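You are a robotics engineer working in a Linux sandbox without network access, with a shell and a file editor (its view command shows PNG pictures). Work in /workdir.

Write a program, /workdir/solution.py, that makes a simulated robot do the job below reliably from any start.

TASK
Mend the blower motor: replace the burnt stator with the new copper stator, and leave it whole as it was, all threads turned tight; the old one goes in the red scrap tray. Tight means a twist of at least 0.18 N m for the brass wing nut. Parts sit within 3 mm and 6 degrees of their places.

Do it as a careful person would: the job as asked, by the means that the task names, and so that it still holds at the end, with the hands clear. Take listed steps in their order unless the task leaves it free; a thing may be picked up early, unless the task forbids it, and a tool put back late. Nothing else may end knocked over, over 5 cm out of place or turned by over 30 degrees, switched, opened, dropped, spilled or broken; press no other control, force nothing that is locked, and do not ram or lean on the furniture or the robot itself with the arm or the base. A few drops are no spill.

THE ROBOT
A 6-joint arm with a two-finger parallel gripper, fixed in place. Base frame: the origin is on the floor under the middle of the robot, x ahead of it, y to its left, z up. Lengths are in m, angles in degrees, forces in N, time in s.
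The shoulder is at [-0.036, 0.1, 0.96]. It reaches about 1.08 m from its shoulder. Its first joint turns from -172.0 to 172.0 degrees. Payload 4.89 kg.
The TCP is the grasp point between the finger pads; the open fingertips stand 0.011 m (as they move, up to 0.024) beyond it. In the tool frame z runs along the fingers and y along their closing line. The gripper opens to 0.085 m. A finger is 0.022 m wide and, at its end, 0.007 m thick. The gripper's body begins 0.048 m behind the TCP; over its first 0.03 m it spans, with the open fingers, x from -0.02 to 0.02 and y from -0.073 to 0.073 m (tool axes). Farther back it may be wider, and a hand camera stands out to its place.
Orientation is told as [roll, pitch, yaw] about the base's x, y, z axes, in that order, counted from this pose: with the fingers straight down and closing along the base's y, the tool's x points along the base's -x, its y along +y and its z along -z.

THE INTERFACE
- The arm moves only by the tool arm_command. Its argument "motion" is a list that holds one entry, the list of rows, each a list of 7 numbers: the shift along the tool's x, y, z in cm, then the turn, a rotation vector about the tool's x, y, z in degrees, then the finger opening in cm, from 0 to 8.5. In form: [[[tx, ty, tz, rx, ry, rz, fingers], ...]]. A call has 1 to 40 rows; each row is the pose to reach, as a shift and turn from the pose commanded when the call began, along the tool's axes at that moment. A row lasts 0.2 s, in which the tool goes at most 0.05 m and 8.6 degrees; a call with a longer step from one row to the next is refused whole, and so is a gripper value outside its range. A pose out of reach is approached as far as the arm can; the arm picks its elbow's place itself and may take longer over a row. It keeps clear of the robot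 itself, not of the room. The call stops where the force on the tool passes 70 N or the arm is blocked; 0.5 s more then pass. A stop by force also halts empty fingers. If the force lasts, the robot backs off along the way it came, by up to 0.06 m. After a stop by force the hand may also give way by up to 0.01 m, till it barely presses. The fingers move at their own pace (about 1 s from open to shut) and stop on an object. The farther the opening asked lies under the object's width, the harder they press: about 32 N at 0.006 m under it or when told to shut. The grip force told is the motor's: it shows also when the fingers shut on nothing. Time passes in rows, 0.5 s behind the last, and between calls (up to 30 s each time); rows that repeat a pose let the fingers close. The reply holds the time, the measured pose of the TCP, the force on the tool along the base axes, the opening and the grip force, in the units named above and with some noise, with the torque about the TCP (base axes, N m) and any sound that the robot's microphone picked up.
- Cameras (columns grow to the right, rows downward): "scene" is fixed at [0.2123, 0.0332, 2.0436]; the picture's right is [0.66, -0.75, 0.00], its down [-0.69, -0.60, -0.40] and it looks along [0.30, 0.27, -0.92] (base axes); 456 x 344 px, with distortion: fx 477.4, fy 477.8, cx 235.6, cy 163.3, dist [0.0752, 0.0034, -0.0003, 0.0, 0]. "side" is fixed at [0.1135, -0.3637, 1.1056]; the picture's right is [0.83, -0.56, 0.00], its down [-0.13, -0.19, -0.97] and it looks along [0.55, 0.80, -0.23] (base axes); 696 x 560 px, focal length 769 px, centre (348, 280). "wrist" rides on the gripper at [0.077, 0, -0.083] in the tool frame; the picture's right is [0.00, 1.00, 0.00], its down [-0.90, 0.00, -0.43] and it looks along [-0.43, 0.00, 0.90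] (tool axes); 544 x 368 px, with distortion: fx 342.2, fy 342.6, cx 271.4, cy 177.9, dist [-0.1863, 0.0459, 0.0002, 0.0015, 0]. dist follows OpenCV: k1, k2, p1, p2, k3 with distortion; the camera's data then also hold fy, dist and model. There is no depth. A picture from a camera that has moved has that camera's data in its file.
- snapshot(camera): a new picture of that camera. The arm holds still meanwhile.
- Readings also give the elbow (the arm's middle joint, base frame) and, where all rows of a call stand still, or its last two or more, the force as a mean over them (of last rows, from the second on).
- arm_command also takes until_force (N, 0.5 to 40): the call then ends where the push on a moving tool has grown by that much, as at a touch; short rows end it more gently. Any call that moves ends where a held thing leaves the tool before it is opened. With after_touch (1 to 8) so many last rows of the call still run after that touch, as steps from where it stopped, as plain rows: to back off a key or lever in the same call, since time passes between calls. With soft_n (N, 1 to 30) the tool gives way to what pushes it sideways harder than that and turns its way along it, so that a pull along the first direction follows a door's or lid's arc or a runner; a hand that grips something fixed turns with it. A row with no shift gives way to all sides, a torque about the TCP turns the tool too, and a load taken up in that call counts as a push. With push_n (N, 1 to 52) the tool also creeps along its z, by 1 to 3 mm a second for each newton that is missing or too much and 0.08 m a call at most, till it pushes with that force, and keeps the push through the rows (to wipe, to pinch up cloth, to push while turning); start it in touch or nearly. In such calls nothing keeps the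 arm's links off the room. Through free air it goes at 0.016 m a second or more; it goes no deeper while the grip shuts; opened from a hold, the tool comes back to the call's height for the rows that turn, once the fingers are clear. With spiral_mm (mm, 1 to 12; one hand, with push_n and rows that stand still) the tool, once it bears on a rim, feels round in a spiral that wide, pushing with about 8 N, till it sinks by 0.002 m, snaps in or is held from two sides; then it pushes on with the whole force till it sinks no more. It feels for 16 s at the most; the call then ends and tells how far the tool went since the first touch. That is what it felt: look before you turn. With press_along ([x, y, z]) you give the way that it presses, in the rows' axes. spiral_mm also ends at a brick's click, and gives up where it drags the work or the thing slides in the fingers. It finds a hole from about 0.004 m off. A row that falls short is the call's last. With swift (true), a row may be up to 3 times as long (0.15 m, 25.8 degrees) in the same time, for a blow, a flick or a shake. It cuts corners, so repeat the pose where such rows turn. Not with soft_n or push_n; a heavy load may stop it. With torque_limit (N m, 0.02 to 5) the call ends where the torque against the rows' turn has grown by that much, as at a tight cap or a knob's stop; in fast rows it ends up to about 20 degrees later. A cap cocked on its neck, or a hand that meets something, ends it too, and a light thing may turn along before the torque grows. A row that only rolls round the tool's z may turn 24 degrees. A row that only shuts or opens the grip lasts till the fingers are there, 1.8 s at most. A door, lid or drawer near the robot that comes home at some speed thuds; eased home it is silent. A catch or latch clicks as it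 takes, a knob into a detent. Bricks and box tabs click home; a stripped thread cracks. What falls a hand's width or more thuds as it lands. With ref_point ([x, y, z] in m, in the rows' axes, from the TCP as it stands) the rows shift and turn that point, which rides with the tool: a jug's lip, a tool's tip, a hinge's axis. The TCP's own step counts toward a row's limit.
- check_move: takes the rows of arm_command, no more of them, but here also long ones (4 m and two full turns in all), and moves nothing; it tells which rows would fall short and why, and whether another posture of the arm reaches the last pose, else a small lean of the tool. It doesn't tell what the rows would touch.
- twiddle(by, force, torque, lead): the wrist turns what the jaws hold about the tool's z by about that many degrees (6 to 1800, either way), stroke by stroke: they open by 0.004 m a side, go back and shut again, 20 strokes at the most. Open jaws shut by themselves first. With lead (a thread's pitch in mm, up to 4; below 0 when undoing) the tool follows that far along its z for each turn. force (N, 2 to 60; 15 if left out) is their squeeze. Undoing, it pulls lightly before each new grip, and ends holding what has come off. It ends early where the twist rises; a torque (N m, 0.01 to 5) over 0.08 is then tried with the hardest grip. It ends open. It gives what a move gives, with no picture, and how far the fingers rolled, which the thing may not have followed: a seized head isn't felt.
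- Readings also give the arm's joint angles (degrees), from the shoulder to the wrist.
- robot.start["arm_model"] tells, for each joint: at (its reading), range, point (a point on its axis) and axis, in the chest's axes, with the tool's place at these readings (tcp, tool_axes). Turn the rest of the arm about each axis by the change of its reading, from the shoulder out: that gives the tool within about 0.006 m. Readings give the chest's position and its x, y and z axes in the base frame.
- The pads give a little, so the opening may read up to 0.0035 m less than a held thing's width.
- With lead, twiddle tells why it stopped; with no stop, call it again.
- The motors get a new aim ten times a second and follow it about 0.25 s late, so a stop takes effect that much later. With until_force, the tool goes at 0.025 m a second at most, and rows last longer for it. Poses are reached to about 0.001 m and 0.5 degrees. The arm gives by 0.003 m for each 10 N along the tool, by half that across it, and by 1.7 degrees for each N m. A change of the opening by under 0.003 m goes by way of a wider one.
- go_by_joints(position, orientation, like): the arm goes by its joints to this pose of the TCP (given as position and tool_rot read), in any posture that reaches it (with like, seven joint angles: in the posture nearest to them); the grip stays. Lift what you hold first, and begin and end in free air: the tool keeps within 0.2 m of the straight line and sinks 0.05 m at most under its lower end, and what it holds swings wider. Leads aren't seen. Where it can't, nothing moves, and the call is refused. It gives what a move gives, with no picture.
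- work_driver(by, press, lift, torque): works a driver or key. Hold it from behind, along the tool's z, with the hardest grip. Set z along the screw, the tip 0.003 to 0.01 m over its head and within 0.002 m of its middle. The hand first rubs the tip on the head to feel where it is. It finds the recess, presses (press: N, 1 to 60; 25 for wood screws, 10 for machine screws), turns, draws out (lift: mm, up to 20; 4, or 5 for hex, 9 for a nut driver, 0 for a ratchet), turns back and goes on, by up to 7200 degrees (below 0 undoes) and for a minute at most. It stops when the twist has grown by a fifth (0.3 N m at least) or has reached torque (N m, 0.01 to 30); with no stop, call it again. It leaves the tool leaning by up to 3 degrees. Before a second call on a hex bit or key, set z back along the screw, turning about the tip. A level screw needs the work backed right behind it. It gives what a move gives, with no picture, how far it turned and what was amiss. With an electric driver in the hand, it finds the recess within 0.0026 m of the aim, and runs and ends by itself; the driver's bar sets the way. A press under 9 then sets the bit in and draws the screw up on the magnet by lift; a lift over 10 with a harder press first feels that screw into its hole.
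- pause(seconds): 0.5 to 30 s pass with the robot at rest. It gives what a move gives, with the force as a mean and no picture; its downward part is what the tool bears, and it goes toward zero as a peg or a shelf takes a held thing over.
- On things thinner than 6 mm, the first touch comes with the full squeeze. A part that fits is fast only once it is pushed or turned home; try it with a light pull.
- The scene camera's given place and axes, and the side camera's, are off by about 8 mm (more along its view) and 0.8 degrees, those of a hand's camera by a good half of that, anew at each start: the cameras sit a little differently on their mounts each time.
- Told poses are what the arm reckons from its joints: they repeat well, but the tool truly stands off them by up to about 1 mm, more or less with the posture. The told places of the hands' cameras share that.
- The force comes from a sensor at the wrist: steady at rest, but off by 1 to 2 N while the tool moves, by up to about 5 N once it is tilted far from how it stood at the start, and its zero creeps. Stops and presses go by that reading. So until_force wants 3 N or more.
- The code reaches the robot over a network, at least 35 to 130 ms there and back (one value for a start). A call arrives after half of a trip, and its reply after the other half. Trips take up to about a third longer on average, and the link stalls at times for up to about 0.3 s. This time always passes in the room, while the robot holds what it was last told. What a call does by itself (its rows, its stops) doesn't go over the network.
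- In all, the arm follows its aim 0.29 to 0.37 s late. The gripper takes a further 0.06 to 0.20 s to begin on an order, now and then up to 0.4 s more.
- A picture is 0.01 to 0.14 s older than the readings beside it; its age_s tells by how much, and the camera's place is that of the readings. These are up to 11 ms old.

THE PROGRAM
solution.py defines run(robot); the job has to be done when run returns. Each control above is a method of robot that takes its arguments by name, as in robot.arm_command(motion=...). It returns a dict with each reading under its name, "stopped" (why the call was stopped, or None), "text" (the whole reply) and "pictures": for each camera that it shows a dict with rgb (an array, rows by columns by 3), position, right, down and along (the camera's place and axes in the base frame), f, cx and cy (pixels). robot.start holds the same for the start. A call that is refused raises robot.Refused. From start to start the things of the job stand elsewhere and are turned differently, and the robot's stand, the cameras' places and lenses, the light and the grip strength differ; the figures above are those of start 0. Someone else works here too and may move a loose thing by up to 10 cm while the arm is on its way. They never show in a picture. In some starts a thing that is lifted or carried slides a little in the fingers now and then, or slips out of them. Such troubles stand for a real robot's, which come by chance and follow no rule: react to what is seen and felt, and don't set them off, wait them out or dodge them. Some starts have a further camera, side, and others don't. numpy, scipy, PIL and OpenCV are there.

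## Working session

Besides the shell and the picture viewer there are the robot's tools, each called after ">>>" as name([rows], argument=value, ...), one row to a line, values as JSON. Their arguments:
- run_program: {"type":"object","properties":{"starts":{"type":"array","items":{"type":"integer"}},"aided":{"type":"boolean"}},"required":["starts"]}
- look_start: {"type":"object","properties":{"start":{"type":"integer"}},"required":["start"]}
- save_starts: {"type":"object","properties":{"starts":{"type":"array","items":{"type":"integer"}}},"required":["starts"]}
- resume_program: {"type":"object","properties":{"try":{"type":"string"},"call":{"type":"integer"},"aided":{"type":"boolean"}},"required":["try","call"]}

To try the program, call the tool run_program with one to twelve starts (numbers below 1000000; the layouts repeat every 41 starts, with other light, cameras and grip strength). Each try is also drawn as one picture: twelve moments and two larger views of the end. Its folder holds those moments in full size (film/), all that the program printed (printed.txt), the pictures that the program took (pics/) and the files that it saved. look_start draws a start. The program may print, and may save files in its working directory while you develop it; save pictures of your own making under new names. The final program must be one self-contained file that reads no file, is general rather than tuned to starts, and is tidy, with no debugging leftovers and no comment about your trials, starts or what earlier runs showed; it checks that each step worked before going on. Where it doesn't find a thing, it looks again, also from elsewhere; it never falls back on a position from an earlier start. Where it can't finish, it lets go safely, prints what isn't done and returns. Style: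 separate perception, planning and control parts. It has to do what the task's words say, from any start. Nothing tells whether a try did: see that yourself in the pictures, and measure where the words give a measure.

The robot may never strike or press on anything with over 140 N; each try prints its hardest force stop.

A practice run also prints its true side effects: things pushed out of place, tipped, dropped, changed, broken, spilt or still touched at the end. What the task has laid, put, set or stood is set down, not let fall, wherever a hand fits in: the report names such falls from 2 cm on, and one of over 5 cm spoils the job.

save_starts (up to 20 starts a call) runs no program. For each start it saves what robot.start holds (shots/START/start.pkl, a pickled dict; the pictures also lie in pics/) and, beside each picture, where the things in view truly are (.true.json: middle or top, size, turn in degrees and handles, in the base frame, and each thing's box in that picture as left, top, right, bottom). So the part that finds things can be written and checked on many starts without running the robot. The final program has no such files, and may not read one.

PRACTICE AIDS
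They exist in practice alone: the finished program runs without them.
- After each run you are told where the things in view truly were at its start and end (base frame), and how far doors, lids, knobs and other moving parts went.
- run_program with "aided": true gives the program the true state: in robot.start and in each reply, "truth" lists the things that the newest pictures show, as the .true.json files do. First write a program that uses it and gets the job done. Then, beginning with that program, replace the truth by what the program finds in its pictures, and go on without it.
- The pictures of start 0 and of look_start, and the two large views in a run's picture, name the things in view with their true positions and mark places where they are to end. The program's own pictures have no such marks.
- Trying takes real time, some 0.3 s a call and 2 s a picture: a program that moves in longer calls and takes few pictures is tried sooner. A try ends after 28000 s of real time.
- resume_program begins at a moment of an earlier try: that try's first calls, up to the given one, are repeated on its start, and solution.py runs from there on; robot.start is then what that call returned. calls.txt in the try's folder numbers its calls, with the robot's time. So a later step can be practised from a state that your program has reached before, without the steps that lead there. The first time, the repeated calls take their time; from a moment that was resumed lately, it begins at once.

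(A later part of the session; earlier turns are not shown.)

```bash
cd /workdir; cat src/p4*
```

```text
# ======================================================================================
# Control: moving, feeling, gripping and turning
# ======================================================================================

EXACT = 0.0006


class Stuck(Exception):
    """The job cannot go on."""


class Upset(Exception):
    """Something went otherwise than planned; the step starts afresh with a look."""


class Arm:
    """Keeps track of the commanded pose, which the rows of each call are counted from."""

    SQUEEZE = 0.006

    def __init__(self, robot):
        self.robot = robot
        self.kinematics = Kinematics(robot.start)
        self.reply = robot.start
        self.aim = self.pose
        self.opening = min(self.width, WIDEST)
        self.held_width = None

    @property
    def pose(self):
        return read_pose(self.reply)

    @property
    def width(self):
        return self.reply["width"]

    def send(self, rows, **limits):
        """Runs (pose, opening) rows. Returns why they stopped early, if they did."""
        for first in range(0, len(rows), 40):
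            batch, origin = rows[first:first + 40], self.aim
            steps = [(origin.inverse @ pose, 100 * opening) for pose, opening in batch]
            motion = [np.r_[100 * step.p, turn_vector(step.R), fingers] for step, fingers in steps]
            try:
                self.reply = self.robot.arm_command(motion=[np.round(motion, 5).tolist()], **limits)
            except self.robot.Refused as refusal:
                raise Upset(f"a move was refused ({refusal})") from refusal
            self.aim, self.opening = batch[-1]
            stopped = self.reply["stopped"]
            if stopped or "push_n" in limits:
                self.aim = self.pose
            if self.held_width and self.width < self.held_width - min(0.003, self.held_width / 2):
                self.held_width = None
                raise Upset("the part slipped out of the fingers")
            if stopped:
                return stopped
        return None

    def move(self, *goals, opening=None, pace=0.04, settle=1, within=0.002):
        """Goes through free air by way of the given poses, and makes up for what it misses by."""
        opening = self.opening if opening is None else opening
        for _ in range(3):
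            poses = [self.aim]
            for goal in goals:
                poses += self.kinematics.path(poses[-1], goal, pace)
            poses += poses[-1:] * settle
            if self.send([(pose, opening) for pose in poses[1:]]):
                raise Upset("the arm was stopped on its way")
            pose, goals = self.pose, goals[-1:]
            if angle_between(pose, self.aim) > 1 or abs(pose.p[2] - self.aim.p[2]) > 0.004:
                self.aim = pose
            elif apart(pose.p, self.aim.p) > within:
                self.aim = self.aim.shifted((pose.p - self.aim.p) * (1, 1, 0))
            else:
                return

    def feel(self, goal, force=4.0, pace=0.004):
        """Goes straight to a pose unless something is met. Returns whether it met something."""
        start = self.aim
        poses = self.kinematics.path(start, goal, pace)
        if not self.send([(pose, self.opening) for pose in poses], until_force=force):
            return False
        way, gone = unit(goal.p - start.p), self.pose.p - start.p
        if np.linalg.norm(np.cross(gone, way)) < 0.002 and angle_between(start, goal) < 1:
            self.aim = Pose(start.p + way * (gone @ way), goal.R)
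        return True

    def feel_round(self, radius, push):
        """Pushes along the fingers and feels round for a hole. Returns how far the hand sank."""
        start = self.pose
        self.send([(self.aim, self.opening)] * 3, push_n=push, spiral_mm=1000 * radius)
        return start.local(self.pose.p)[2]

    def twist(self):
        """The mean torque about the vertical at rest."""
        values = []
        for _ in range(3):
            self.send([(self.aim, self.opening)])
            values.append(self.reply["torque"][2])
        return float(np.mean(values))

    def open(self, opening):
        self.held_width = None
        self.send([(self.aim, min(opening, WIDEST))])

    def grip(self, width, tolerance):
        """Closes on a thing of the given width. Returns whether it is held."""
        self.open(max(0.0, width - tolerance - self.SQUEEZE))
        if abs(self.width - width) <= tolerance and self.reply["finger_force"] > 8:
            self.held_width = self.width
        return self.held_width is not None

    def look(self, mount):
        hand = Body(hand_shape(round(max(self.width, 0.0), 3)), self.pose)
        return View(self.robot.snapshot(camera="wrist")["pictures"]["wrist"], mount, hand)

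    def look_from_above(self):
        return View(self.robot.snapshot(camera="scene")["pictures"]["scene"])


class Lookout:
    """Takes the hand camera where it is needed and keeps the map of the workplace true."""

    BENCH_HEIGHTS = (0.74, 0.6, 0.88)
    CALIBRATION_VIEWS = ((0, 0, 0.06), (90, 0, 0), (90, 25, 0),  # yaw, pitch and aim to the side
                         (0, 0, -0.06), (-90, 25, 0), (-90, 0, 0))

    def __init__(self, arm):
        self.arm, self.kinematics = arm, arm.kinematics
        self.mount = np.zeros(6)
        self.place = None
        self.sightings, self.overviews = [], []

    def look(self):
        return self.arm.look(self.mount)

    def go(self, goal, opening=None, load=None):
        """Moves to a pose by a way that is clear of everything known."""
        start, width = self.arm.aim, max(self.arm.width, 0.0)
        way = self.place.route(start, goal, (width,) if opening is None else (width, opening), load)
        self.arm.move(*(way or self.place.way_over_the_top(start, goal)), opening=opening)

    def look_at(self, target, distance, yaw=0.0):
        self.go(self.place.viewpoint(target, distance, yaw), WIDEST)
        return self.look()

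    def places_to_search(self):
        """Where the motor may be: as the scene camera suggests, and then all round."""
        for bearing in (None, 0, 40, -40, 80, -80):
            if bearing is not None:
                middle = np.r_[self.kinematics.base[:2], self.BENCH_HEIGHTS[0]]
                yield middle + 0.75 * towards(bearing)
            view = self.arm.look_from_above()
            for height in self.BENCH_HEIGHTS:
                for hint in motor_hints(view, height):
                    if 0.4 < apart(hint, self.kinematics.base) < 1.0:
                        yield hint
                        break

    def survey(self):
        """Finds the motor and views it from several sides, which also calibrates the camera."""
        for hint in self.places_to_search():
            goal = self.kinematics.viewpoint(hint + 0.03 * Z, 0.45)
            goal = goal.raised(max(0.0, self.BENCH_HEIGHTS[0] + 0.32 - goal.p[2]))
            self.arm.move(self.kinematics.within_reach(goal), opening=WIDEST)
            view = self.look()
            found = [find_motor(view, near) for near in [hint, *motor_hints(view, hint[2])]]
            motor = next((pose for pose in found if pose is not None), None)
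            if motor is not None:
                break
        else:
            raise Stuck("the motor cannot be found")
        self.place = Workplace(self.kinematics, motor)
        self.sightings, self.overviews = [(view, motor)], [view]
        aside = np.cross(Z, self.kinematics.outward(motor.p))
        for yaw, pitch, side in self.CALIBRATION_VIEWS:
            target = motor.p + 0.075 * Z + side * aside
            self.arm.move(self.kinematics.viewpoint(target, 0.21 + pitch / 800, yaw, pitch))
            view = self.look()
            seen = find_motor(view, motor.p)
            if seen is not None:
                self.sightings.append((view, seen))
        if len(self.sightings) < 4:
            raise Stuck("the motor cannot be seen clearly")
        self.calibrate()
        self.overviews.append(self.look_at(self.place.motor @ (0.1, -0.1, 0), 0.42))
        for view in self.overviews:
            self.place.note_bare_bench(view)
        for name in ("tray", "new stator"):
            seen = find(self.overviews[-1], KINDS[name], self.place, self.place.others())
            if seen and seen[0].fits(KINDS[name]):
                self.place.note(name, seen[0].pose)
            else:
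                self.locate(name)

    def calibrate(self, height=None):
        motor, self.mount = calibrate(self.sightings, height)
        self.place.note_motor(motor)

    def examine(self, name):
        """Looks at a noted thing from two sides; notes it exactly, or forgets it if it is gone."""
        place, kind, views = self.place, KINDS[name], []
        for hand in sorted(place.close_views(name), key=lambda hand: apart(hand.p, self.arm.aim.p)):
            self.go(hand, WIDEST)
            views.append(self.look())
        noted = place.bodies[name]
        place.forget(name)
        seen = identify(views, kind, noted.middle, place.others(), place.level, [noted.pose])
        if np.linalg.norm(seen.pose @ kind.shape.middle - noted.middle) > 0.4 * kind.shape.radius:
            seen = identify(views, kind, seen.pose @ kind.shape.middle, place.others(), place.level)
        if seen.fits(kind) and place.admits(Body(kind.shape, seen.pose)):
            pose = squared_to_coils(views, seen.pose) if kind is NEW_STATOR else seen.pose
            place.note(name, pose)
            if name != "tray":
                place.note_pushed_leaflet(name)
        return name in place.bodies

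    def locate(self, name):
        """Finds a thing, where it was last seen or else anywhere on the bench."""
        place = self.place
        if name in place.bodies and self.examine(name):
            return
        for target, distance, yaw in list(place.search_views(name)):
            view = self.look_at(target, distance, yaw)
            for seen in find(view, KINDS[name], place, place.others())[:2]:
                place.note(name, seen.pose)
                if self.examine(name):
                    return
        raise Stuck(f"the {name} cannot be found")

    def confirm(self, name, held=None):
        """Looks whether a thing is still where it was noted, and notes it more exactly."""
        view, kind, body = self.look(), KINDS[name], self.place.bodies[name]
        others = self.place.others(name) + ([held] if held else [])
        seen = judge([view], kind, body.pose, others, slack(0.001, 0, 0, 2 * bool(kind.period)))
        if seen.edges < 0.33 and has_moved(view, kind, body, others):
            self.place.forget(name)
            raise Upset(f"the {name} is not where it was")
        self.place.note(name, seen.pose)


class Handler:
    """Picks parts up, carries them and sets them down."""

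    def __init__(self, arm, lookout):
        self.arm, self.lookout, self.kinematics = arm, lookout, arm.kinematics
        self.name = self.load = self.grasp = None

    @property
    def place(self):
        return self.lookout.place

    @property
    def part(self):
        """The held part, in the base frame."""
        return Body(self.load.shape, self.arm.pose @ self.load.pose)

    def take(self, name, grasp):
        """Closes the fingers, which stand round a part, and takes it off the map."""
        self.place.seated.discard(name)
        if not self.arm.grip(grasp.width, min(grasp.tolerance, 0.7 * grasp.width)):
            self.arm.open(grasp.opening)
            raise Upset(f"the fingers missed the {name}")
        self.name, self.grasp = name, grasp
        self.load = Body(KINDS[name].shape, grasp.hand.inverse)
        self.place.forget(name)

    def pick(self, name, grasp):
        """Takes hold of a located part, looking again on the way in, and lifts it."""
        arm, place = self.arm, self.place
        loose = name not in place.seated

        def hand():
            return place.bodies[name].pose @ grasp.hand

        place.tried.append(hand())
        self.lookout.go(place.hover(hand(), place.bodies[name]), grasp.opening)
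        if loose:
            self.lookout.confirm(name)
            arm.move(place.hover(hand(), place.bodies[name]), settle=0)
        if arm.feel(hand(), pace=0.005) and np.linalg.norm(arm.aim.p - hand().p) > 0.003:
            place.seated.discard(name)
            raise Upset(f"the fingers met something on the way to the {name}")
        if loose:
            self.lookout.confirm(name)
        arm.move(hand(), within=EXACT)
        self.take(name, grasp)
        self.lift()

    def lift(self):
        """Draws the part off a post, or back along the fingers until it is clear of the bench."""
        part, place, hand = self.part, self.place, self.arm.aim
        if place.posts_at(part):
            goal = hand.raised(max(0.004, max(place.posts_at(part)) + OVER_POSTS - part.bottom))
        else:
            goal = hand.backed(max(0.02, place.level + TRAVEL_HEIGHT - part.bottom) / -hand.axis[2])
        if self.arm.feel(self.kinematics.within_reach(goal, 0), force=20, pace=0.005):
            self.arm.feel(hand, force=30)
            self.let_go()
            raise Upset("the part is caught")

    def look_at_load(self):
        """Measures how the part sits in the fingers."""
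        view, hand, kind = self.lookout.look(), self.arm.pose, KINDS[self.name]
        errors = np.array([0.001, 0.0002, 0.0012, 0, 1.5, 1.5 * (kind is END_SHIELD)])
        seen = judge([view], kind, self.part.pose, self.place.others(), errors, axes=hand.R)
        pose = squared_to_coils([view], seen.pose) if kind is NEW_STATOR else seen.pose
        self.load = Body(self.load.shape, hand.inverse @ pose)

    def carry(self, hand):
        """Takes the part to a pose; it rises over the flat bench before it crosses."""
        aim, goal = self.arm.aim, self.kinematics.within_reach(hand, 0)
        rise = goal.p[2] - aim.p[2]
        if rise > 0.01:
            self.lookout.go(self.kinematics.within_reach(aim.raised(rise)), load=self.load)
        self.lookout.go(goal, load=self.load)

    def let_go(self):
        """Opens the fingers and draws them back."""
        part, arm = self.part, self.arm
        self.place.note(self.name, part.pose)
        self.name = self.load = None
        arm.open(self.grasp.opening)
        arm.move(self.kinematics.within_reach(self.place.hover(arm.aim, part), 0), pace=0.015)

    def set_down(self, hand):
        """Lowers the part from over a place until it stands there. Returns whether it does."""
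        if not self.arm.feel(hand.raised(0.006), force=3, pace=0.005):
            self.arm.feel(hand.raised(-0.003), force=3, pace=0.0012)
        if self.arm.aim.p[2] > hand.p[2] + 0.006:
            self.arm.move(hand.raised(TRAVEL_HEIGHT), pace=0.015)
            return False
        self.let_go()
        return True

    def park(self):
        """Stands the part on a free spot of the bench."""
        for _ in range(4):
            hand = self.place.parking_place(self.load, self.grasp, self.arm.aim)
            if hand is None:
                break
            spot = hand @ self.load.middle
            self.carry(hand.raised(TRAVEL_HEIGHT))
            if self.set_down(hand):
                return
            self.place.bare &= apart(self.place.grid, spot) > 0.05
        raise Stuck(f"there is no free spot for the {self.name}")

    def pick_anyhow(self, name):
        """Picks a located part up. Returns whether the grasp is one to fit it with."""
        fitting = self.place.fitting_grasp(name)
        grasp = fitting or self.place.moving_grasp(name)
        if grasp is None:
            self.place.seated.discard(name)
            raise Upset(f"there is no way to grasp the {name}")
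        self.pick(name, grasp)
        return grasp is fitting

    def fetch(self, name):
        """Takes a located part in a fitting grasp, first moving it to a better spot if need be."""
        for _ in range(5):
            if self.pick_anyhow(name):
                return
            self.park()
            self.lookout.locate(name)
        raise Upset(f"the {name} does not come to stand upright")

    def put_aside(self, name):
        """Takes a located part to a free spot, unless it is out of the way already."""
        if not self.place.is_out_of_the_way(name):
            self.pick_anyhow(name)
            self.park()

    def press_home(self, name, top, opening):
        """Presses a fitted part down with the fingertips. Returns its height over its seat."""
        arm, yaw = self.arm, lean_and_yaw(self.arm.aim)[1]
        hand = tips_at(self.place.seat(name) @ (top * Z), yaw, opening)
        arm.move(hand.raised(0.015), opening=opening, pace=0.015)
        arm.feel(hand.raised(-0.006), force=12, pace=0.0015)
        height = arm.pose.p[2] - hand.p[2]
        arm.move(hand.raised(0.06), pace=0.015)
        return height

    def recover(self):
        """After an upset: frees the hand and draws it back."""
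        arm = self.arm
        if self.name and not arm.held_width:
            self.place.note(self.name, self.part.pose)
            self.place.forget(self.name)
            self.name = self.load = None
        if self.name:
            self.lift()
            self.park()
        else:
            arm.open(max(arm.opening, min(arm.width + 0.008, WIDEST), 0.016))
            arm.feel(self.kinematics.within_reach(arm.aim.backed(0.05), 0), force=20, pace=0.005)


class NutTurner:
    """Turns a wing nut on its stud in half turns, letting go for the way back."""

    OPEN = 0.036
    STRADDLE = 0.009
    OVER_STUD = STUD_TOP - NUT_SEAT - 0.0004
    NEARLY_SEATED = 0.0002
    ROW_TURN = 22.5
    TIGHT = 0.32

    def __init__(self, arm, stud, wings, rise):
        """`wings` is the direction of the nut's wings and `rise` its height over its seat."""
        self.arm, self.stud, self.rise = arm, np.array(stud, float), rise
        top = tips_at(self.stud + (NUT_HUB + THREAD_LENGTH + 0.004) * Z, 0, 0)
        self.lean = arm.kinematics.lean_to_reach(top)
        self.ahead = arm.kinematics.swivel(self.stud)
        self.yaw = self.ahead + wrap(wings - self.ahead, 180)

    def hand(self, lift=0.0):
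        """The hand's pose on the wings: over the hub, and never so low as to pinch the stud."""
        height = max(self.rise + NUT_HUB + 0.001, self.OVER_STUD) + lift
        return tips_at(self.stud + height * Z, self.yaw, WING_THICKNESS, self.lean)

    def clear(self):
        return self.arm.kinematics.within_reach(self.hand(lift=0.04))

    def sweep(self, by, opening):
        """Rows that turn the hand; with shut fingers, it follows the thread."""
        count = math.ceil(abs(by) / self.ROW_TURN - 1e-6)
        rows = []
        for _ in range(count):
            self.yaw += by / count
            self.rise += 0 if opening else THREAD_PITCH * by / count / 360
            rows.append((self.hand(), opening))
        return rows

    def room(self, direction):
        """How far the hand may turn in one stroke."""
        return min(180.0, ROLL_LIMIT - direction * (self.yaw - self.ahead))

    def stroke(self, rows, **limits):
        """Runs rows that end with the fingers on the wings. Returns whether a limit ended them."""
        stopped = self.arm.send(rows, **limits)
        if not 0.0005 < self.arm.width < 2 * WING_THICKNESS or (stopped and not limits):
            raise Upset("the fingers lost the nut's wings")
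        return bool(stopped)

    def grip(self, direction, room):
        """Shuts the fingers on the wings, half a turn back if the stroke needs that room."""
        rows = []
        if self.room(direction) < room:
            rows = [(self.hand(), self.OPEN)] + self.sweep(-180 * direction, self.OPEN)
            rows.append((self.hand(), self.OPEN))
        self.stroke(rows + [(self.hand(), 0.0)] * 2)

    def find_hub(self, doubt=0.006):
        """Lowers the fingers astride the wings onto the hub, which tells the nut's height."""
        above = self.hand(lift=doubt)
        self.arm.move(above, opening=self.STRADDLE, pace=0.01, settle=4, within=EXACT)
        if not self.arm.feel(self.hand(lift=-doubt - 0.0015), force=3, pace=0.0012):
            raise Upset("the nut is not on its stud")
        self.rise = (self.arm.pose @ (fingertip(WING_THICKNESS) * Z))[2] - NUT_HUB - self.stud[2]
        self.arm.move(self.hand())

    def is_held_down(self):
        """Pulls at the gripped nut to see whether the thread holds it."""
        before = self.arm.pose.p[2]
        self.arm.feel(self.hand(lift=0.0055), force=8, pace=0.002)
        held = self.arm.pose.p[2] < before + 0.0025
        if held:
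            self.arm.move(self.hand())
        return held

    def undo(self):
        """Unscrews the nut and ends holding it."""
        for _ in range(22):
            self.grip(1, 145)
            if self.rise > THREAD_LENGTH - 0.0006 and not self.is_held_down():
                return
            self.stroke(self.sweep(self.room(1), 0) + [(self.hand(), 0.0)])
            self.rise = min(self.rise, THREAD_LENGTH)
        raise Upset("the nut does not come off")

    def run_down(self):
        """Screws the nut down until it is nearly on its seat, or meets resistance."""
        checked = False
        while self.rise > self.NEARLY_SEATED + 1e-6:
            stroke = min(180.0, (self.rise - self.NEARLY_SEATED) / THREAD_PITCH * 360)
            self.grip(-1, min(stroke, 145))
            rows = self.sweep(-min(stroke, self.room(-1)), 0)
            if self.stroke(rows + rows[-1:], torque_limit=0.22):
                self.yaw = self.ahead + wrap(lean_and_yaw(self.arm.pose)[1] - self.ahead)
                break
            if not checked and self.rise < THREAD_LENGTH - 0.001:
                checked = True
                if not self.is_held_down():
                    self.arm.feel(self.hand(), force=3, pace=0.0012)
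                    raise Upset("the nut has not taken the thread")

    def nudge(self, by):
        """Turns by a small step. Returns the twist that the nut then bears."""
        self.stroke(self.sweep(by, 0))
        return self.arm.reply["torque"][2]

    def tighten(self, most):
        """Turns on in small steps, by `most` at the most. Returns whether the nut is tight."""
        zero = self.arm.twist()
        self.grip(-1, most)
        start, twist = self.yaw, 0.0
        while twist < self.TIGHT and start - self.yaw < most:
            twist = self.nudge(-1.5) - zero
        tight = twist >= self.TIGHT
        for _ in range(5):
            if twist > 0.1:
                twist = self.nudge(1.5) - zero
        return tight

    def withdraw(self):
        self.arm.open(0.02)
        self.arm.move(self.clear())
```

```bash
cd /workdir; cat src/p3*
```

```text
# ======================================================================================
# Planning: reach, clearance, grasps, parking places and paths
# ======================================================================================

FINGERS_DOWN = np.diag([-1.0, 1.0, -1.0])
ROLL_LIMIT = 165
ALL_ROUND = range(0, 360, 15)
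AMPLE_ROOM = 0.03


def hand_pose(p, yaw, lean=(0, 0, 0)):
    """Fingers down, with the camera on the side opposite to `yaw`; then leant over."""
    return Pose(p, turn(lean) @ turn(yaw * Z) @ FINGERS_DOWN)


def tips_at(point, yaw, width, lean=(0, 0, 0)):
    """The hand's pose with its fingertips, shut on a width, at a point."""
    return hand_pose(point, yaw, lean).backed(fingertip(width))


def lean_and_yaw(hand):
    lean = swing(-Z, hand.axis)
    return lean, heading(-(turn(-lean) @ hand.R)[:, 0])


def read_pose(reply):
    axes = Rotation.from_euler("xyz", reply["tool_rot"], degrees=True).as_matrix()
    return Pose(reply["position"], axes @ FINGERS_DOWN)


class Kinematics:
    """The arm's geometry, read from its model."""

    def __init__(self, start):
        model = start["arm_model"]
        point, axis = np.array(model["point"]), np.array(model["axis"])
        tcp = np.array(model["tcp"])

        def between(a, b):
            return np.linalg.norm(np.cross(point[b] - point[a], unit(axis[a])))

        self.base = np.r_[point[0, :2], point[1, 2]] + start["chest position"]
        self.span = between(1, 3) + between(3, 4)
        self.sideways = (point[6] - point[0]) @ axis[1]
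        self.wrist = between(6, 5)
        self.tool = abs((tcp - point[5]) @ axis[6])
        self.camera = read_pose(start).inverse @ View(start["pictures"]["wrist"]).pose

    def swivel(self, p):
        """The first joint's angle with the wrist over a point."""
        offset = p - self.base
        return heading(offset) - math.degrees(
            math.asin(min(1, self.sideways / max(math.hypot(*offset[:2]), 1e-6))))

    def posture(self, hand):
        """Spare reach, the last joint's angle, and the middles of the wrist's housings."""
        third = hand.p - self.tool * hand.axis
        across = towards(self.swivel(third) + 90)
        back = unit(np.cross(across, hand.axis))
        second = third + self.wrist * back
        first = second - self.sideways * across
        roll = -heading(back @ hand.R)
        return self.span - np.linalg.norm(first - self.base), roll, np.array([first, second, third])

    def reaches(self, hand, spare=0.002):
        left, roll, _ = self.posture(hand)
        return spare <= left < 0.5 and abs(roll) <= ROLL_LIMIT

    def outward(self, p):
        return unit((p - self.base) * (1, 1, 0))

    def within_reach(self, hand, spare=0.004):
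        """The pose, drawn in towards the robot as far as its reach demands."""
        for _ in range(4):
            lack = spare - self.posture(hand)[0]
            if lack > 0:
                hand = hand.shifted(-1.05 * lack * self.outward(hand.p))
        return hand

    def viewpoint(self, target, distance, yaw=0.0, pitch=0.0):
        """A pose that has the hand camera look at a point; `yaw` counts from the way out to it."""
        yaw += heading(self.outward(target))
        hand = hand_pose((0, 0, 0), yaw, pitch * towards(yaw + 90))
        return self.within_reach(hand.shifted(target - hand @ self.camera @ (distance * Z)))

    def lean_to_reach(self, hand):
        """The least outward lean of the fingers that brings a pose within reach."""
        lack = max(0.0, 0.001 - self.posture(hand)[0])
        return np.cross(self.outward(hand.p), Z) * math.degrees(lack / (self.tool + 0.03))

    def path(self, start, goal, pace, turn_pace=8.0):
        """Rows from one pose to another, eased at both ends; the wrist keeps off its stop."""
        (lean_a, yaw_a), (lean_b, yaw_b) = lean_and_yaw(start), lean_and_yaw(goal)
        swivel_a, swivel_b = (self.swivel(pose.p - self.tool * pose.axis) for pose in (start, goal))
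        roll = wrap(swivel_b - swivel_a) + wrap(yaw_b - swivel_b) - wrap(yaw_a - swivel_a)
        length = max(np.linalg.norm(goal.p - start.p) / pace,
                     (abs(roll) + np.linalg.norm(lean_b - lean_a)) / turn_pace)
        count = math.ceil(length + 1.2) if length > 0.7 else 1
        speeds = np.minimum(1, 0.4 * np.minimum(np.arange(count) + 1, np.arange(count, 0, -1)))
        while speeds.sum() < length:
            speeds = np.insert(speeds, len(speeds) // 2, 1)
        return [hand_pose(start.p + s * (goal.p - start.p), yaw_a + s * roll,
                          lean_a + s * (lean_b - lean_a)) for s in np.cumsum(speeds) / speeds.sum()]


@lru_cache(maxsize=None)
def skin(shape):
    """Points on a shape's edges, a few millimetres apart."""
    points = np.vstack([np.vstack([solid.corners, solid.edges[:, :3]]) for solid in shape.solids])
    return points[np.unique(np.round(points / 0.004), axis=0, return_index=True)[1]]


def gap(first, second):
    """The least distance between two bodies, as far as it is under AMPLE_ROOM."""
    least = AMPLE_ROOM
    for a, b in ((first, second), (second, first)):
        points = a.pose @ skin(a.shape)
        points = points[np.linalg.norm(points - b.middle, axis=1) < b.shape.radius + AMPLE_ROOM]
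        if len(points):
            least = min(least, b.distance(points).min())
    return least


@dataclass
class Grasp:
    """The hand's pose in a part's frame, the width it holds and its opening before."""
    hand: Pose
    width: float
    opening: float
    awkwardness: float = 0.0
    tolerance: float = 0.003
    keeps_tilt: bool = False


def tilt_when_set_down(hand):
    """The tilt at which a grasp can set its part down: upright, nearly so, or else on its side.

    Near the bench the fingers can lean only so far, and less if that brings the camera down.
    """
    lacking = max(0.0, 180 - hand.tilt - (40 if hand.R[2, 0] < 0 else 55))
    return lacking if lacking < 31 else max(lacking, 90)


def grasps_from_above(height, width, opening, step):
    return [Grasp(tips_at(height * Z, yaw, width), width, opening) for yaw in range(0, 360, step)]


def grasps_round(height, width, opening, yaws, leans, depths, offsets=(0,)):
    """Grasps from all round level lines through a part's axis.

    The fingertips pass the line by one of the depths and stand aside by one of the offsets.
    A grasp is awkward if the line lies near the pads' edges or if it cannot right the part.
    """
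    grasps = []
    for yaw, lean, passed, offset in itertools.product(yaws, leans, depths, offsets):
        hand = (hand_pose(height * Z, yaw, lean * towards(yaw + 90))
                @ Pose((offset, 0, passed - fingertip(width))))
        edginess = max(0.0, 0.006 - min(passed, FINGER_HALF - abs(offset)))
        awkwardness = 2 + tilt_when_set_down(hand) / 22 + 400 * edginess
        grasps.append(Grasp(hand, width, opening, awkwardness))
    return grasps


def low_hand(point, yaw, lean, opening):
    """The hand's pose with its pads over a point and their lower corners at that point's height."""
    hand = hand_pose(point, yaw, lean * towards(yaw + 90))
    side = -math.copysign(FINGER_HALF, hand.R[2, 0])
    past = side * (1 - abs(lean) / 45) ** 2 * unit(hand.R[:, 0] * (1, 1, 0))
    return hand.shifted(past - hand.R @ (side, 0, fingertip(opening)))


def nut_grasps(nut, floor):
    """Grasps of a wing nut, however it lies, with the fingertips at a given height.

    Held across its wings it can be righted. Pinched from another side it may swing round
    as the fingers close, and it is only moved.
    """
    corners, wings = nut.corners, nut.pose @ WING_ENDS
    hub = nut.pose @ (NUT_HUB / 2 * Z)
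    if not nut.bottom - 0.004 < floor < nut.top - 0.003:
        return
    lines = [(yaw, hub, True) for yaw in ALL_ROUND if floor < hub[2] - 0.001]
    if wings[:, 2].min() > floor:
        span = heading(wings[1] - wings[0])
        lines += [(span + 90 * side, wings.mean(axis=0), False) for side in SIDES]
    for yaw, centre, pinch in lines:
        across = towards(yaw + 90)
        spread = (corners[corners[:, 2] > floor - 0.001] - centre) @ across
        width, middle = np.ptp(spread), centre + (spread.min() + spread.max()) / 2 * across
        for lean, aside in itertools.product(np.arange(-45, 46, 15 if pinch else 7.5),
                                             (0, -0.0065, 0.0065) if pinch else (0,)):
            point = np.r_[middle[:2], floor] + aside * towards(yaw)
            hand = nut.pose.inverse @ low_hand(point, yaw, lean, width + 0.008)
            cost = 2 + (lean / 30) ** 2 + 500 * abs(aside)
            if pinch:
                yield Grasp(hand, width, width + 0.008, cost + 6 + 100 * width,
                            tolerance=max(0.003, width - NUT_HUB + 0.001), keeps_tilt=True)
            elif tilt_when_set_down(hand) < max(90, nut.pose.tilt - 45):
                cost += min(3, (tilt_when_set_down(hand) / 25) ** 2)
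                yield Grasp(hand, width, width + 0.008, cost, 0.004)


def resting_hand(load, grasp, hand):
    """The hand's pose with its load standing at the origin; it keeps the yaw that it has now."""
    lean, yaw = lean_and_yaw(grasp.hand)
    lean = lean - unit(lean) * tilt_when_set_down(grasp.hand)
    down = hand_pose((0, 0, 0), yaw, lean).turned((lean_and_yaw(hand)[1] - yaw) * Z)
    down = Pose(R=hand.R) if grasp.keeps_tilt else down
    part = Body(load.shape, down @ load.pose)
    lowest = min(part.bottom, Body(hand_shape(round(grasp.width, 3)), down).bottom - 0.0012)
    return down.shifted(-np.r_[part.middle[:2], lowest])


CORE_DEPTH = 0.012  # the stator is heavy and needs more than the fingers' very tips
WING_GRASPS = grasps_from_above(NUT_HUB + 0.001, WING_THICKNESS, 0.02, 180)
BOSS_GRASPS = grasps_from_above(SHIELD_FACE + 0.002, BOSS_WIDTH, 0.045, 15)
CORE_GRASPS = grasps_from_above(CORE_TOP - CORE_DEPTH, CORE_WIDTH, WIDEST, 15)
COIL_GRASPS = grasps_from_above(CORE_TOP + 0.002, COIL_WIDTH, 0.078, 15)
STATOR_GRASPS = (
    grasps_round(STATOR_HEIGHT / 2, CORE_WIDTH, WIDEST, ALL_ROUND, range(-135, 136, 15),
                 (0.008, 0.002))
    + [replace(grasp, awkwardness=3) for grasp in COIL_GRASPS])

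# A part can be put in its place with a fitting grasp; a moving grasp only gets it to a better spot.
FITTING_GRASPS = {WING_NUT: WING_GRASPS, END_SHIELD: BOSS_GRASPS, NEW_STATOR: CORE_GRASPS,
                  OLD_STATOR: CORE_GRASPS + COIL_GRASPS}
MOVING_GRASPS = {
    WING_NUT: grasps_round(0.0135, WING_THICKNESS, 0.016, (0, 180), range(-45, 46, 15),
                           (0.002, 0, -0.002)),
    END_SHIELD: grasps_round(0.035, BOSS_WIDTH, 0.04, ALL_ROUND, range(-60, 61, 10), (0.004, 0.001),
                             (0, -0.006, 0.006))
    + grasps_round(SHIELD_FACE / 2, SHIELD_WIDTH, WIDEST, (45, 60, 120, 135, 225, 240, 300, 315),
                   range(-175, 176, 7), (0.008,)),
    NEW_STATOR: STATOR_GRASPS, OLD_STATOR: STATOR_GRASPS}

TRAVEL_HEIGHT = 0.046
OVER_POSTS = 0.01
POSTS = np.array([(0, 0, SHAFT_TOP)] + [(side * STUD_SPACING, 0, STUD_TOP) for side in SIDES])

# In the motor's frame: the working area of the bench, and the room left for the leaflet behind it.
AREA_MIDDLE, AREA_HALF = np.array([0.02, -0.03]), np.array([0.35, 0.175])
LEAFLET_FOOT, LEAFLET_SLOPE = 0.148, 0.43
LEAFLET = Shape([Slab([(LEAFLET_FOOT, 0), (0.32, 0), (0.32, 0.27),
                       (LEAFLET_FOOT + 0.27 * LEAFLET_SLOPE, 0.27)], Y, Z, -0.23, 0.23)])


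class Workplace:
    """What is known of the bench and of the things on it."""

    CELL = 0.005

    def __init__(self, kinematics, motor):
        self.kinematics, self.motor = kinematics, motor
        self.bodies = {"base": Body(BASE, motor), "leaflet": Body(LEAFLET, motor)}
        self.grid = level_grid(motor.p, 0.45, self.CELL)
        self.bare = np.zeros(self.grid.shape[:2], bool)
        self.seated, self.last_seen, self.tried = set(), {}, []
        for name in (*NUTS, "end shield", "old stator"):
            self.note_seated(name)

    @property
    def level(self):
        return self.motor.p[2]

    def seat(self, name):
        """A part's place on the motor."""
        if name in NUTS:
            return self.motor @ Pose((NUTS[name] * STUD_SPACING, 0, NUT_SEAT))
        return self.motor.raised(SHIELD_SEAT if name == "end shield" else STATOR_SEAT)

    def note(self, name, pose):
        """Notes a thing's pose; of two that look alike, the one nearer to what it was before."""
        before = self.last_seen.get(name)
        if before and KINDS[name].period and before.pose.R[:, 0] @ pose.R[:, 0] < 0:
            pose = pose.spun(180)
        self.bodies[name] = self.last_seen[name] = Body(KINDS[name].shape, pose)

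    def note_seated(self, name):
        self.note(name, self.seat(name))
        self.seated.add(name)

    def note_motor(self, motor):
        self.motor = motor
        self.grid[..., 2] = self.level
        self.bodies.update(base=Body(BASE, motor), leaflet=Body(LEAFLET, motor))
        for name in list(self.seated):
            self.note_seated(name)

    def note_pushed_leaflet(self, name):
        """The leaflet stands loose; a part that is seen in its place has pushed it back."""
        body, pose = self.bodies[name], self.bodies["leaflet"].pose
        overlap = (pose.local(body.corners) @ (Y - LEAFLET_SLOPE * Z)).max() - LEAFLET_FOOT
        self.bodies["leaflet"] = Body(LEAFLET, pose @ Pose(max(0.0, overlap) * Y))

    def forget(self, name):
        self.bodies.pop(name, None)
        self.seated.discard(name)

    def is_out_of_the_way(self, name):
        """Whether a part lies on the bench or on the motor's plate."""
        return self.bodies[name].bottom < self.level + PLATE_TOP + 0.0025

    def is_on_stud(self, name):
        pose, seat = self.bodies[name].pose, self.seat(name).p
        return pose.tilt < 10 and apart(pose.p, seat) < 0.003 and abs(pose.p[2] - seat[2]) < 0.008

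    def is_in_tray(self, name):
        local = self.bodies["tray"].pose.local(self.bodies[name].corners)
        return abs(local[:, :2]).max() < TRAY_HALF and local[:, 2].min() < TRAY_FLOOR + 0.004

    def posts_at(self, body):
        """The heights of the shaft and studs that a part may sit on."""
        return [top[2] for top in self.motor @ POSTS
                if apart(top, body.middle) < 0.03 and body.bottom > self.level + 0.02]

    def admits(self, body, doubt=0.006):
        """Whether a thing can be at a pose: over the bench, and not in the leaflet or its twin."""
        return (self.covers(body.middle, 0.04) and body.bottom > self.level - doubt
                and self.bodies["leaflet"].distance(body.middle) > -0.01
                and all(np.linalg.norm(body.middle - other.middle) > 0.016
                        for other in self.others() if other.shape is body.shape))

    def note_bare_bench(self, view):
        self.bare |= sample(bare_bench(view), view.project(self.grid)) > 0.5

    def covers(self, points, margin=0.0):
        """Whether points lie over the bench in front of the leaflet."""
        offsets = self.motor.local(points)[..., :2] - AREA_MIDDLE
        return (abs(offsets) < AREA_HALF + margin).all(axis=-1)

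    def supports(self, view, pixel, others):
        """The heights at which a thing seen at a pixel may rest."""
        rays = view.rays(pixel)
        hit = view.pose.p[2] + rays[0, 2] * depth(view, rays, others)[0]
        return [self.level, hit] if 0.002 < hit - self.level < SHAFT_TOP else [self.level]

    def others(self, *names):
        return [body for name, body in self.bodies.items() if name not in names]

    def clearance(self, hand, opening, without=(), load=None):
        """The least gap from the hand and its load to other things; below 0 on a collision."""
        body = Body(hand_shape(round(opening, 3)), hand)
        housings = self.kinematics.posture(hand)[2]
        floor = min(body.bottom, housings[:, 2].min() - 0.08)
        if floor < self.level + 0.001:
            return floor - self.level - 0.001
        movers = [body] + ([Body(load.shape, hand @ load.pose)] if load else [])
        return min(min(other.distance(housings).min() - 0.07, *(gap(m, other) for m in movers))
                   for other in self.others(*without))

    def clear_way(self, start, goal, openings, load, margin):
        return all(self.kinematics.reaches(row, -0.001)
                   and self.clearance(row, opening, (), load) >= margin
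                   for row in self.kinematics.path(start, goal, 0.012, 12) for opening in openings)

    def route(self, start, goal, openings, load=None):
        """The lowest way found between two poses that is clear at each of the openings, or None."""
        line = [start] + self.kinematics.path(start, goal, 0.005, 2)
        margin = min(0.008, *(self.clearance(end, opening, (), load) - 0.001
                              for end in (start, goal) for opening in openings))
        ways = [[]]
        for lift in (0, 0.02, 0.045, 0.075, 0.11, 0.15):
            height = max(start.p[2], goal.p[2]) + lift
            for shares in ([0.5], [0.25], [0.75], [0], [1], [0, 0.6], [0.4, 1], [0, 1]):
                stops = [line[round(share * (len(line) - 1))] for share in shares]
                ways.append([self.kinematics.within_reach(stop.raised(height - stop.p[2]), 0.001)
                             for stop in stops])
        for way in ways:
            poses = [start, *way, goal]
            if all(self.clear_way(a, b, openings, load, margin) for a, b in zip(poses, poses[1:])):
                return poses[1:]
        return None

    def way_over_the_top(self, start, goal):
        height = max(start.p[2], goal.p[2], self.level + 0.22)
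        return [self.kinematics.within_reach(end.raised(height - end.p[2]))
                for end in (start, goal)] + [goal]

    def viewpoint(self, target, distance, yaw):
        """A pose to look at a point from; farther off or turned if the hand needs the room."""
        for more in np.arange(0, 0.3, 0.03):
            for aside in (0, 30, -30, 60, -60):
                hand = self.kinematics.viewpoint(target, distance + more, yaw + aside)
                if self.kinematics.reaches(hand) and self.clearance(hand, WIDEST) > 0.015:
                    return hand
        return self.kinematics.viewpoint(self.motor.p, 0.42)

    def close_views(self, name):
        """Two poses from which the camera sees the most of a thing, from different sides."""
        body, options = self.bodies[name], []
        for yaw in (45, -45, 0, 90, -90, 135, -135):
            hand = self.viewpoint(body.middle, 0.16 + 1.2 * body.shape.radius, yaw)
            eye = (hand @ self.kinematics.camera).p
            rays = body.pose @ skin(body.shape) - eye
            blocked = np.vstack([other.hits(eye, unit(rays)) for other in self.others(name)]).min(0)
            hidden = np.mean(blocked < np.linalg.norm(rays, axis=1) - 0.004)
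            options.append((hidden + abs(abs(yaw) - 45) / 900, unit(body.middle - eye), hand))
        first, second = min(itertools.combinations(options, 2), key=lambda pair: (
            pair[0][0] + pair[1][0] + 3 * max(0.0, 0.5 - np.linalg.norm(pair[0][1] - pair[1][1]))))
        return first[2], second[2]

    def search_views(self, name):
        """Targets, distances and sides to look from for a thing that is not where it was."""
        if name in self.last_seen:
            yield self.last_seen[name].middle * (1, 1, 0) + (self.level + 0.02) * Z, 0.33, 0
        for yaw in (0, 70, -70):
            for x, y in ((0, -0.02), (0.18, -0.04), (-0.16, -0.04)):
                yield self.motor @ (x, y, 0.02), 0.34, yaw

    def hover(self, hand, body):
        """The pose from which the hand comes straight in to a grasp."""
        top = max(self.level + TRAVEL_HEIGHT, body.top, *self.posts_at(body))
        rise = top + 0.008 - (hand @ (0.012 * Z))[2]
        return hand.backed(rise / max(-hand.axis[2], 0.6))

    def tries(self, hand):
        """How often the hand has gone for a part in much the same way."""
        return sum(apart(old.p, hand.p) < 0.02 and angle_between(old, hand) < 12
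                   for old in self.tried)

    def choose_grasp(self, name, grasps):
        """The handiest grasp that the arm reaches and that leaves room round the hand, or None."""
        body, options = self.bodies[name], []
        for grasp in grasps:
            hand = body.pose @ grasp.hand
            lean = 180 - hand.tilt
            if lean < 60 and self.kinematics.reaches(hand):
                roll = abs(self.kinematics.posture(hand)[1])
                cost = grasp.awkwardness + lean / 40 + roll / 120 + 3 * self.tries(hand)
                options.append((cost, grasp, hand))
        best, least = None, np.inf
        for cost, grasp, hand in sorted(options, key=FIRST):
            if cost >= least:
                break
            hover = self.hover(hand, body)
            if (self.kinematics.reaches(hover, 0)
                    and gap(Body(hand_shape(round(grasp.width + 0.003, 3)), hand), body) > 0.0003):
                room = min(self.clearance(end, grasp.opening, [name]) for end in (hand, hover))
                cost += np.interp(room, (0, 0.001, 0.008), (6, 1.4, 0))
                if room > 0 and cost < least:
                    best, least = grasp, cost
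        return best

    def fitting_grasp(self, name):
        return self.choose_grasp(name, FITTING_GRASPS[KINDS[name]])

    def moving_grasp(self, name):
        body, grasps = self.bodies[name], list(MOVING_GRASPS[KINDS[name]])
        if name in NUTS:
            for support in (self.level, self.level + PLATE_TOP, body.bottom + 0.001):
                grasps += nut_grasps(body, support + 0.0011)
        return self.choose_grasp(name, grasps)

    def open_spots(self, radius):
        """Points with bare bench all round, and how far that reaches."""
        room = cv2.distanceTransform(np.uint8(self.bare), cv2.DIST_L2, 5)[::2, ::2] * self.CELL
        spots, room = self.grid[::2, ::2][room > radius], room[room > radius]
        for body in self.others():
            room = np.minimum(room, body.distance(spots + 0.006 * Z))
        return spots[room > radius], room[room > radius]

    def parking_place(self, load, grasp, hand):
        """The hand's pose for standing its load as upright as it can, near by and out of the way.

        A part that is laid on its side is turned so that it would roll along the bench's edge.
        """
        radius = np.linalg.norm(load.shape.corners[:, :2], axis=1).max()
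        spots, room = self.open_spots(radius + 0.012)
        cost = apart(spots, hand @ load.middle) + 2 * np.maximum(0, radius + 0.045 - room)
        cost += 2 * np.maximum(0, self.motor.local(spots)[:, 1])
        for name in {"tray", "new stator"} & (self.bodies.keys() - self.seated):
            way = self.bodies[name].pose.p - self.motor.p
            share = np.clip((spots - self.motor.p) @ way / (way @ way), 0, 1)
            cost += np.maximum(0, radius + 0.07 - apart(spots, self.motor.p + np.outer(share, way)))
        down = resting_hand(load, grasp, hand)
        rolling, inward = np.cross((down @ load.pose).axis, Z), self.motor.R[:, 1]
        yaws = sorted(range(-180, 180, 30),
                      key=lambda yaw: abs(yaw) + 400 * abs(turn(yaw * Z) @ rolling @ inward))
        for spot in spots[np.argsort(cost)]:
            for yaw in yaws:
                goal = Pose.standing(spot, yaw) @ down
                top = (goal @ load.pose).axis
                regrasp = hand_pose(spot + (0.06 - 0.02 * top[2]) * Z, heading(spot),
                                    40 * np.cross(Z, top))
                if (self.is_handy(goal, grasp.opening, 0.004)
                        and self.is_handy(regrasp, grasp.opening, 0.012)):
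                    return goal
        return None

    def is_handy(self, hand, opening, spare):
        """Whether the hand comes in to a pose with reach and room to spare."""
        return (all(self.kinematics.reaches(pose, spare) for pose in (hand, hand.backed(0.07)))
                and self.clearance(hand, opening) > 0.012)

    def placing(self, load, places, opening):
        """The hand's pose that puts its load at the handiest of several places, or None."""
        def cost(hand):
            room = min(0.008, self.clearance(hand, opening))
            return abs(self.kinematics.posture(hand)[1]) / 90 - 150 * room if room > 0 else np.inf

        hands = [place @ load.pose.inverse for place in places]
        hands = [hand for hand in hands if self.kinematics.reaches(hand) and cost(hand) < np.inf]
        return min(hands, key=cost, default=None)
```

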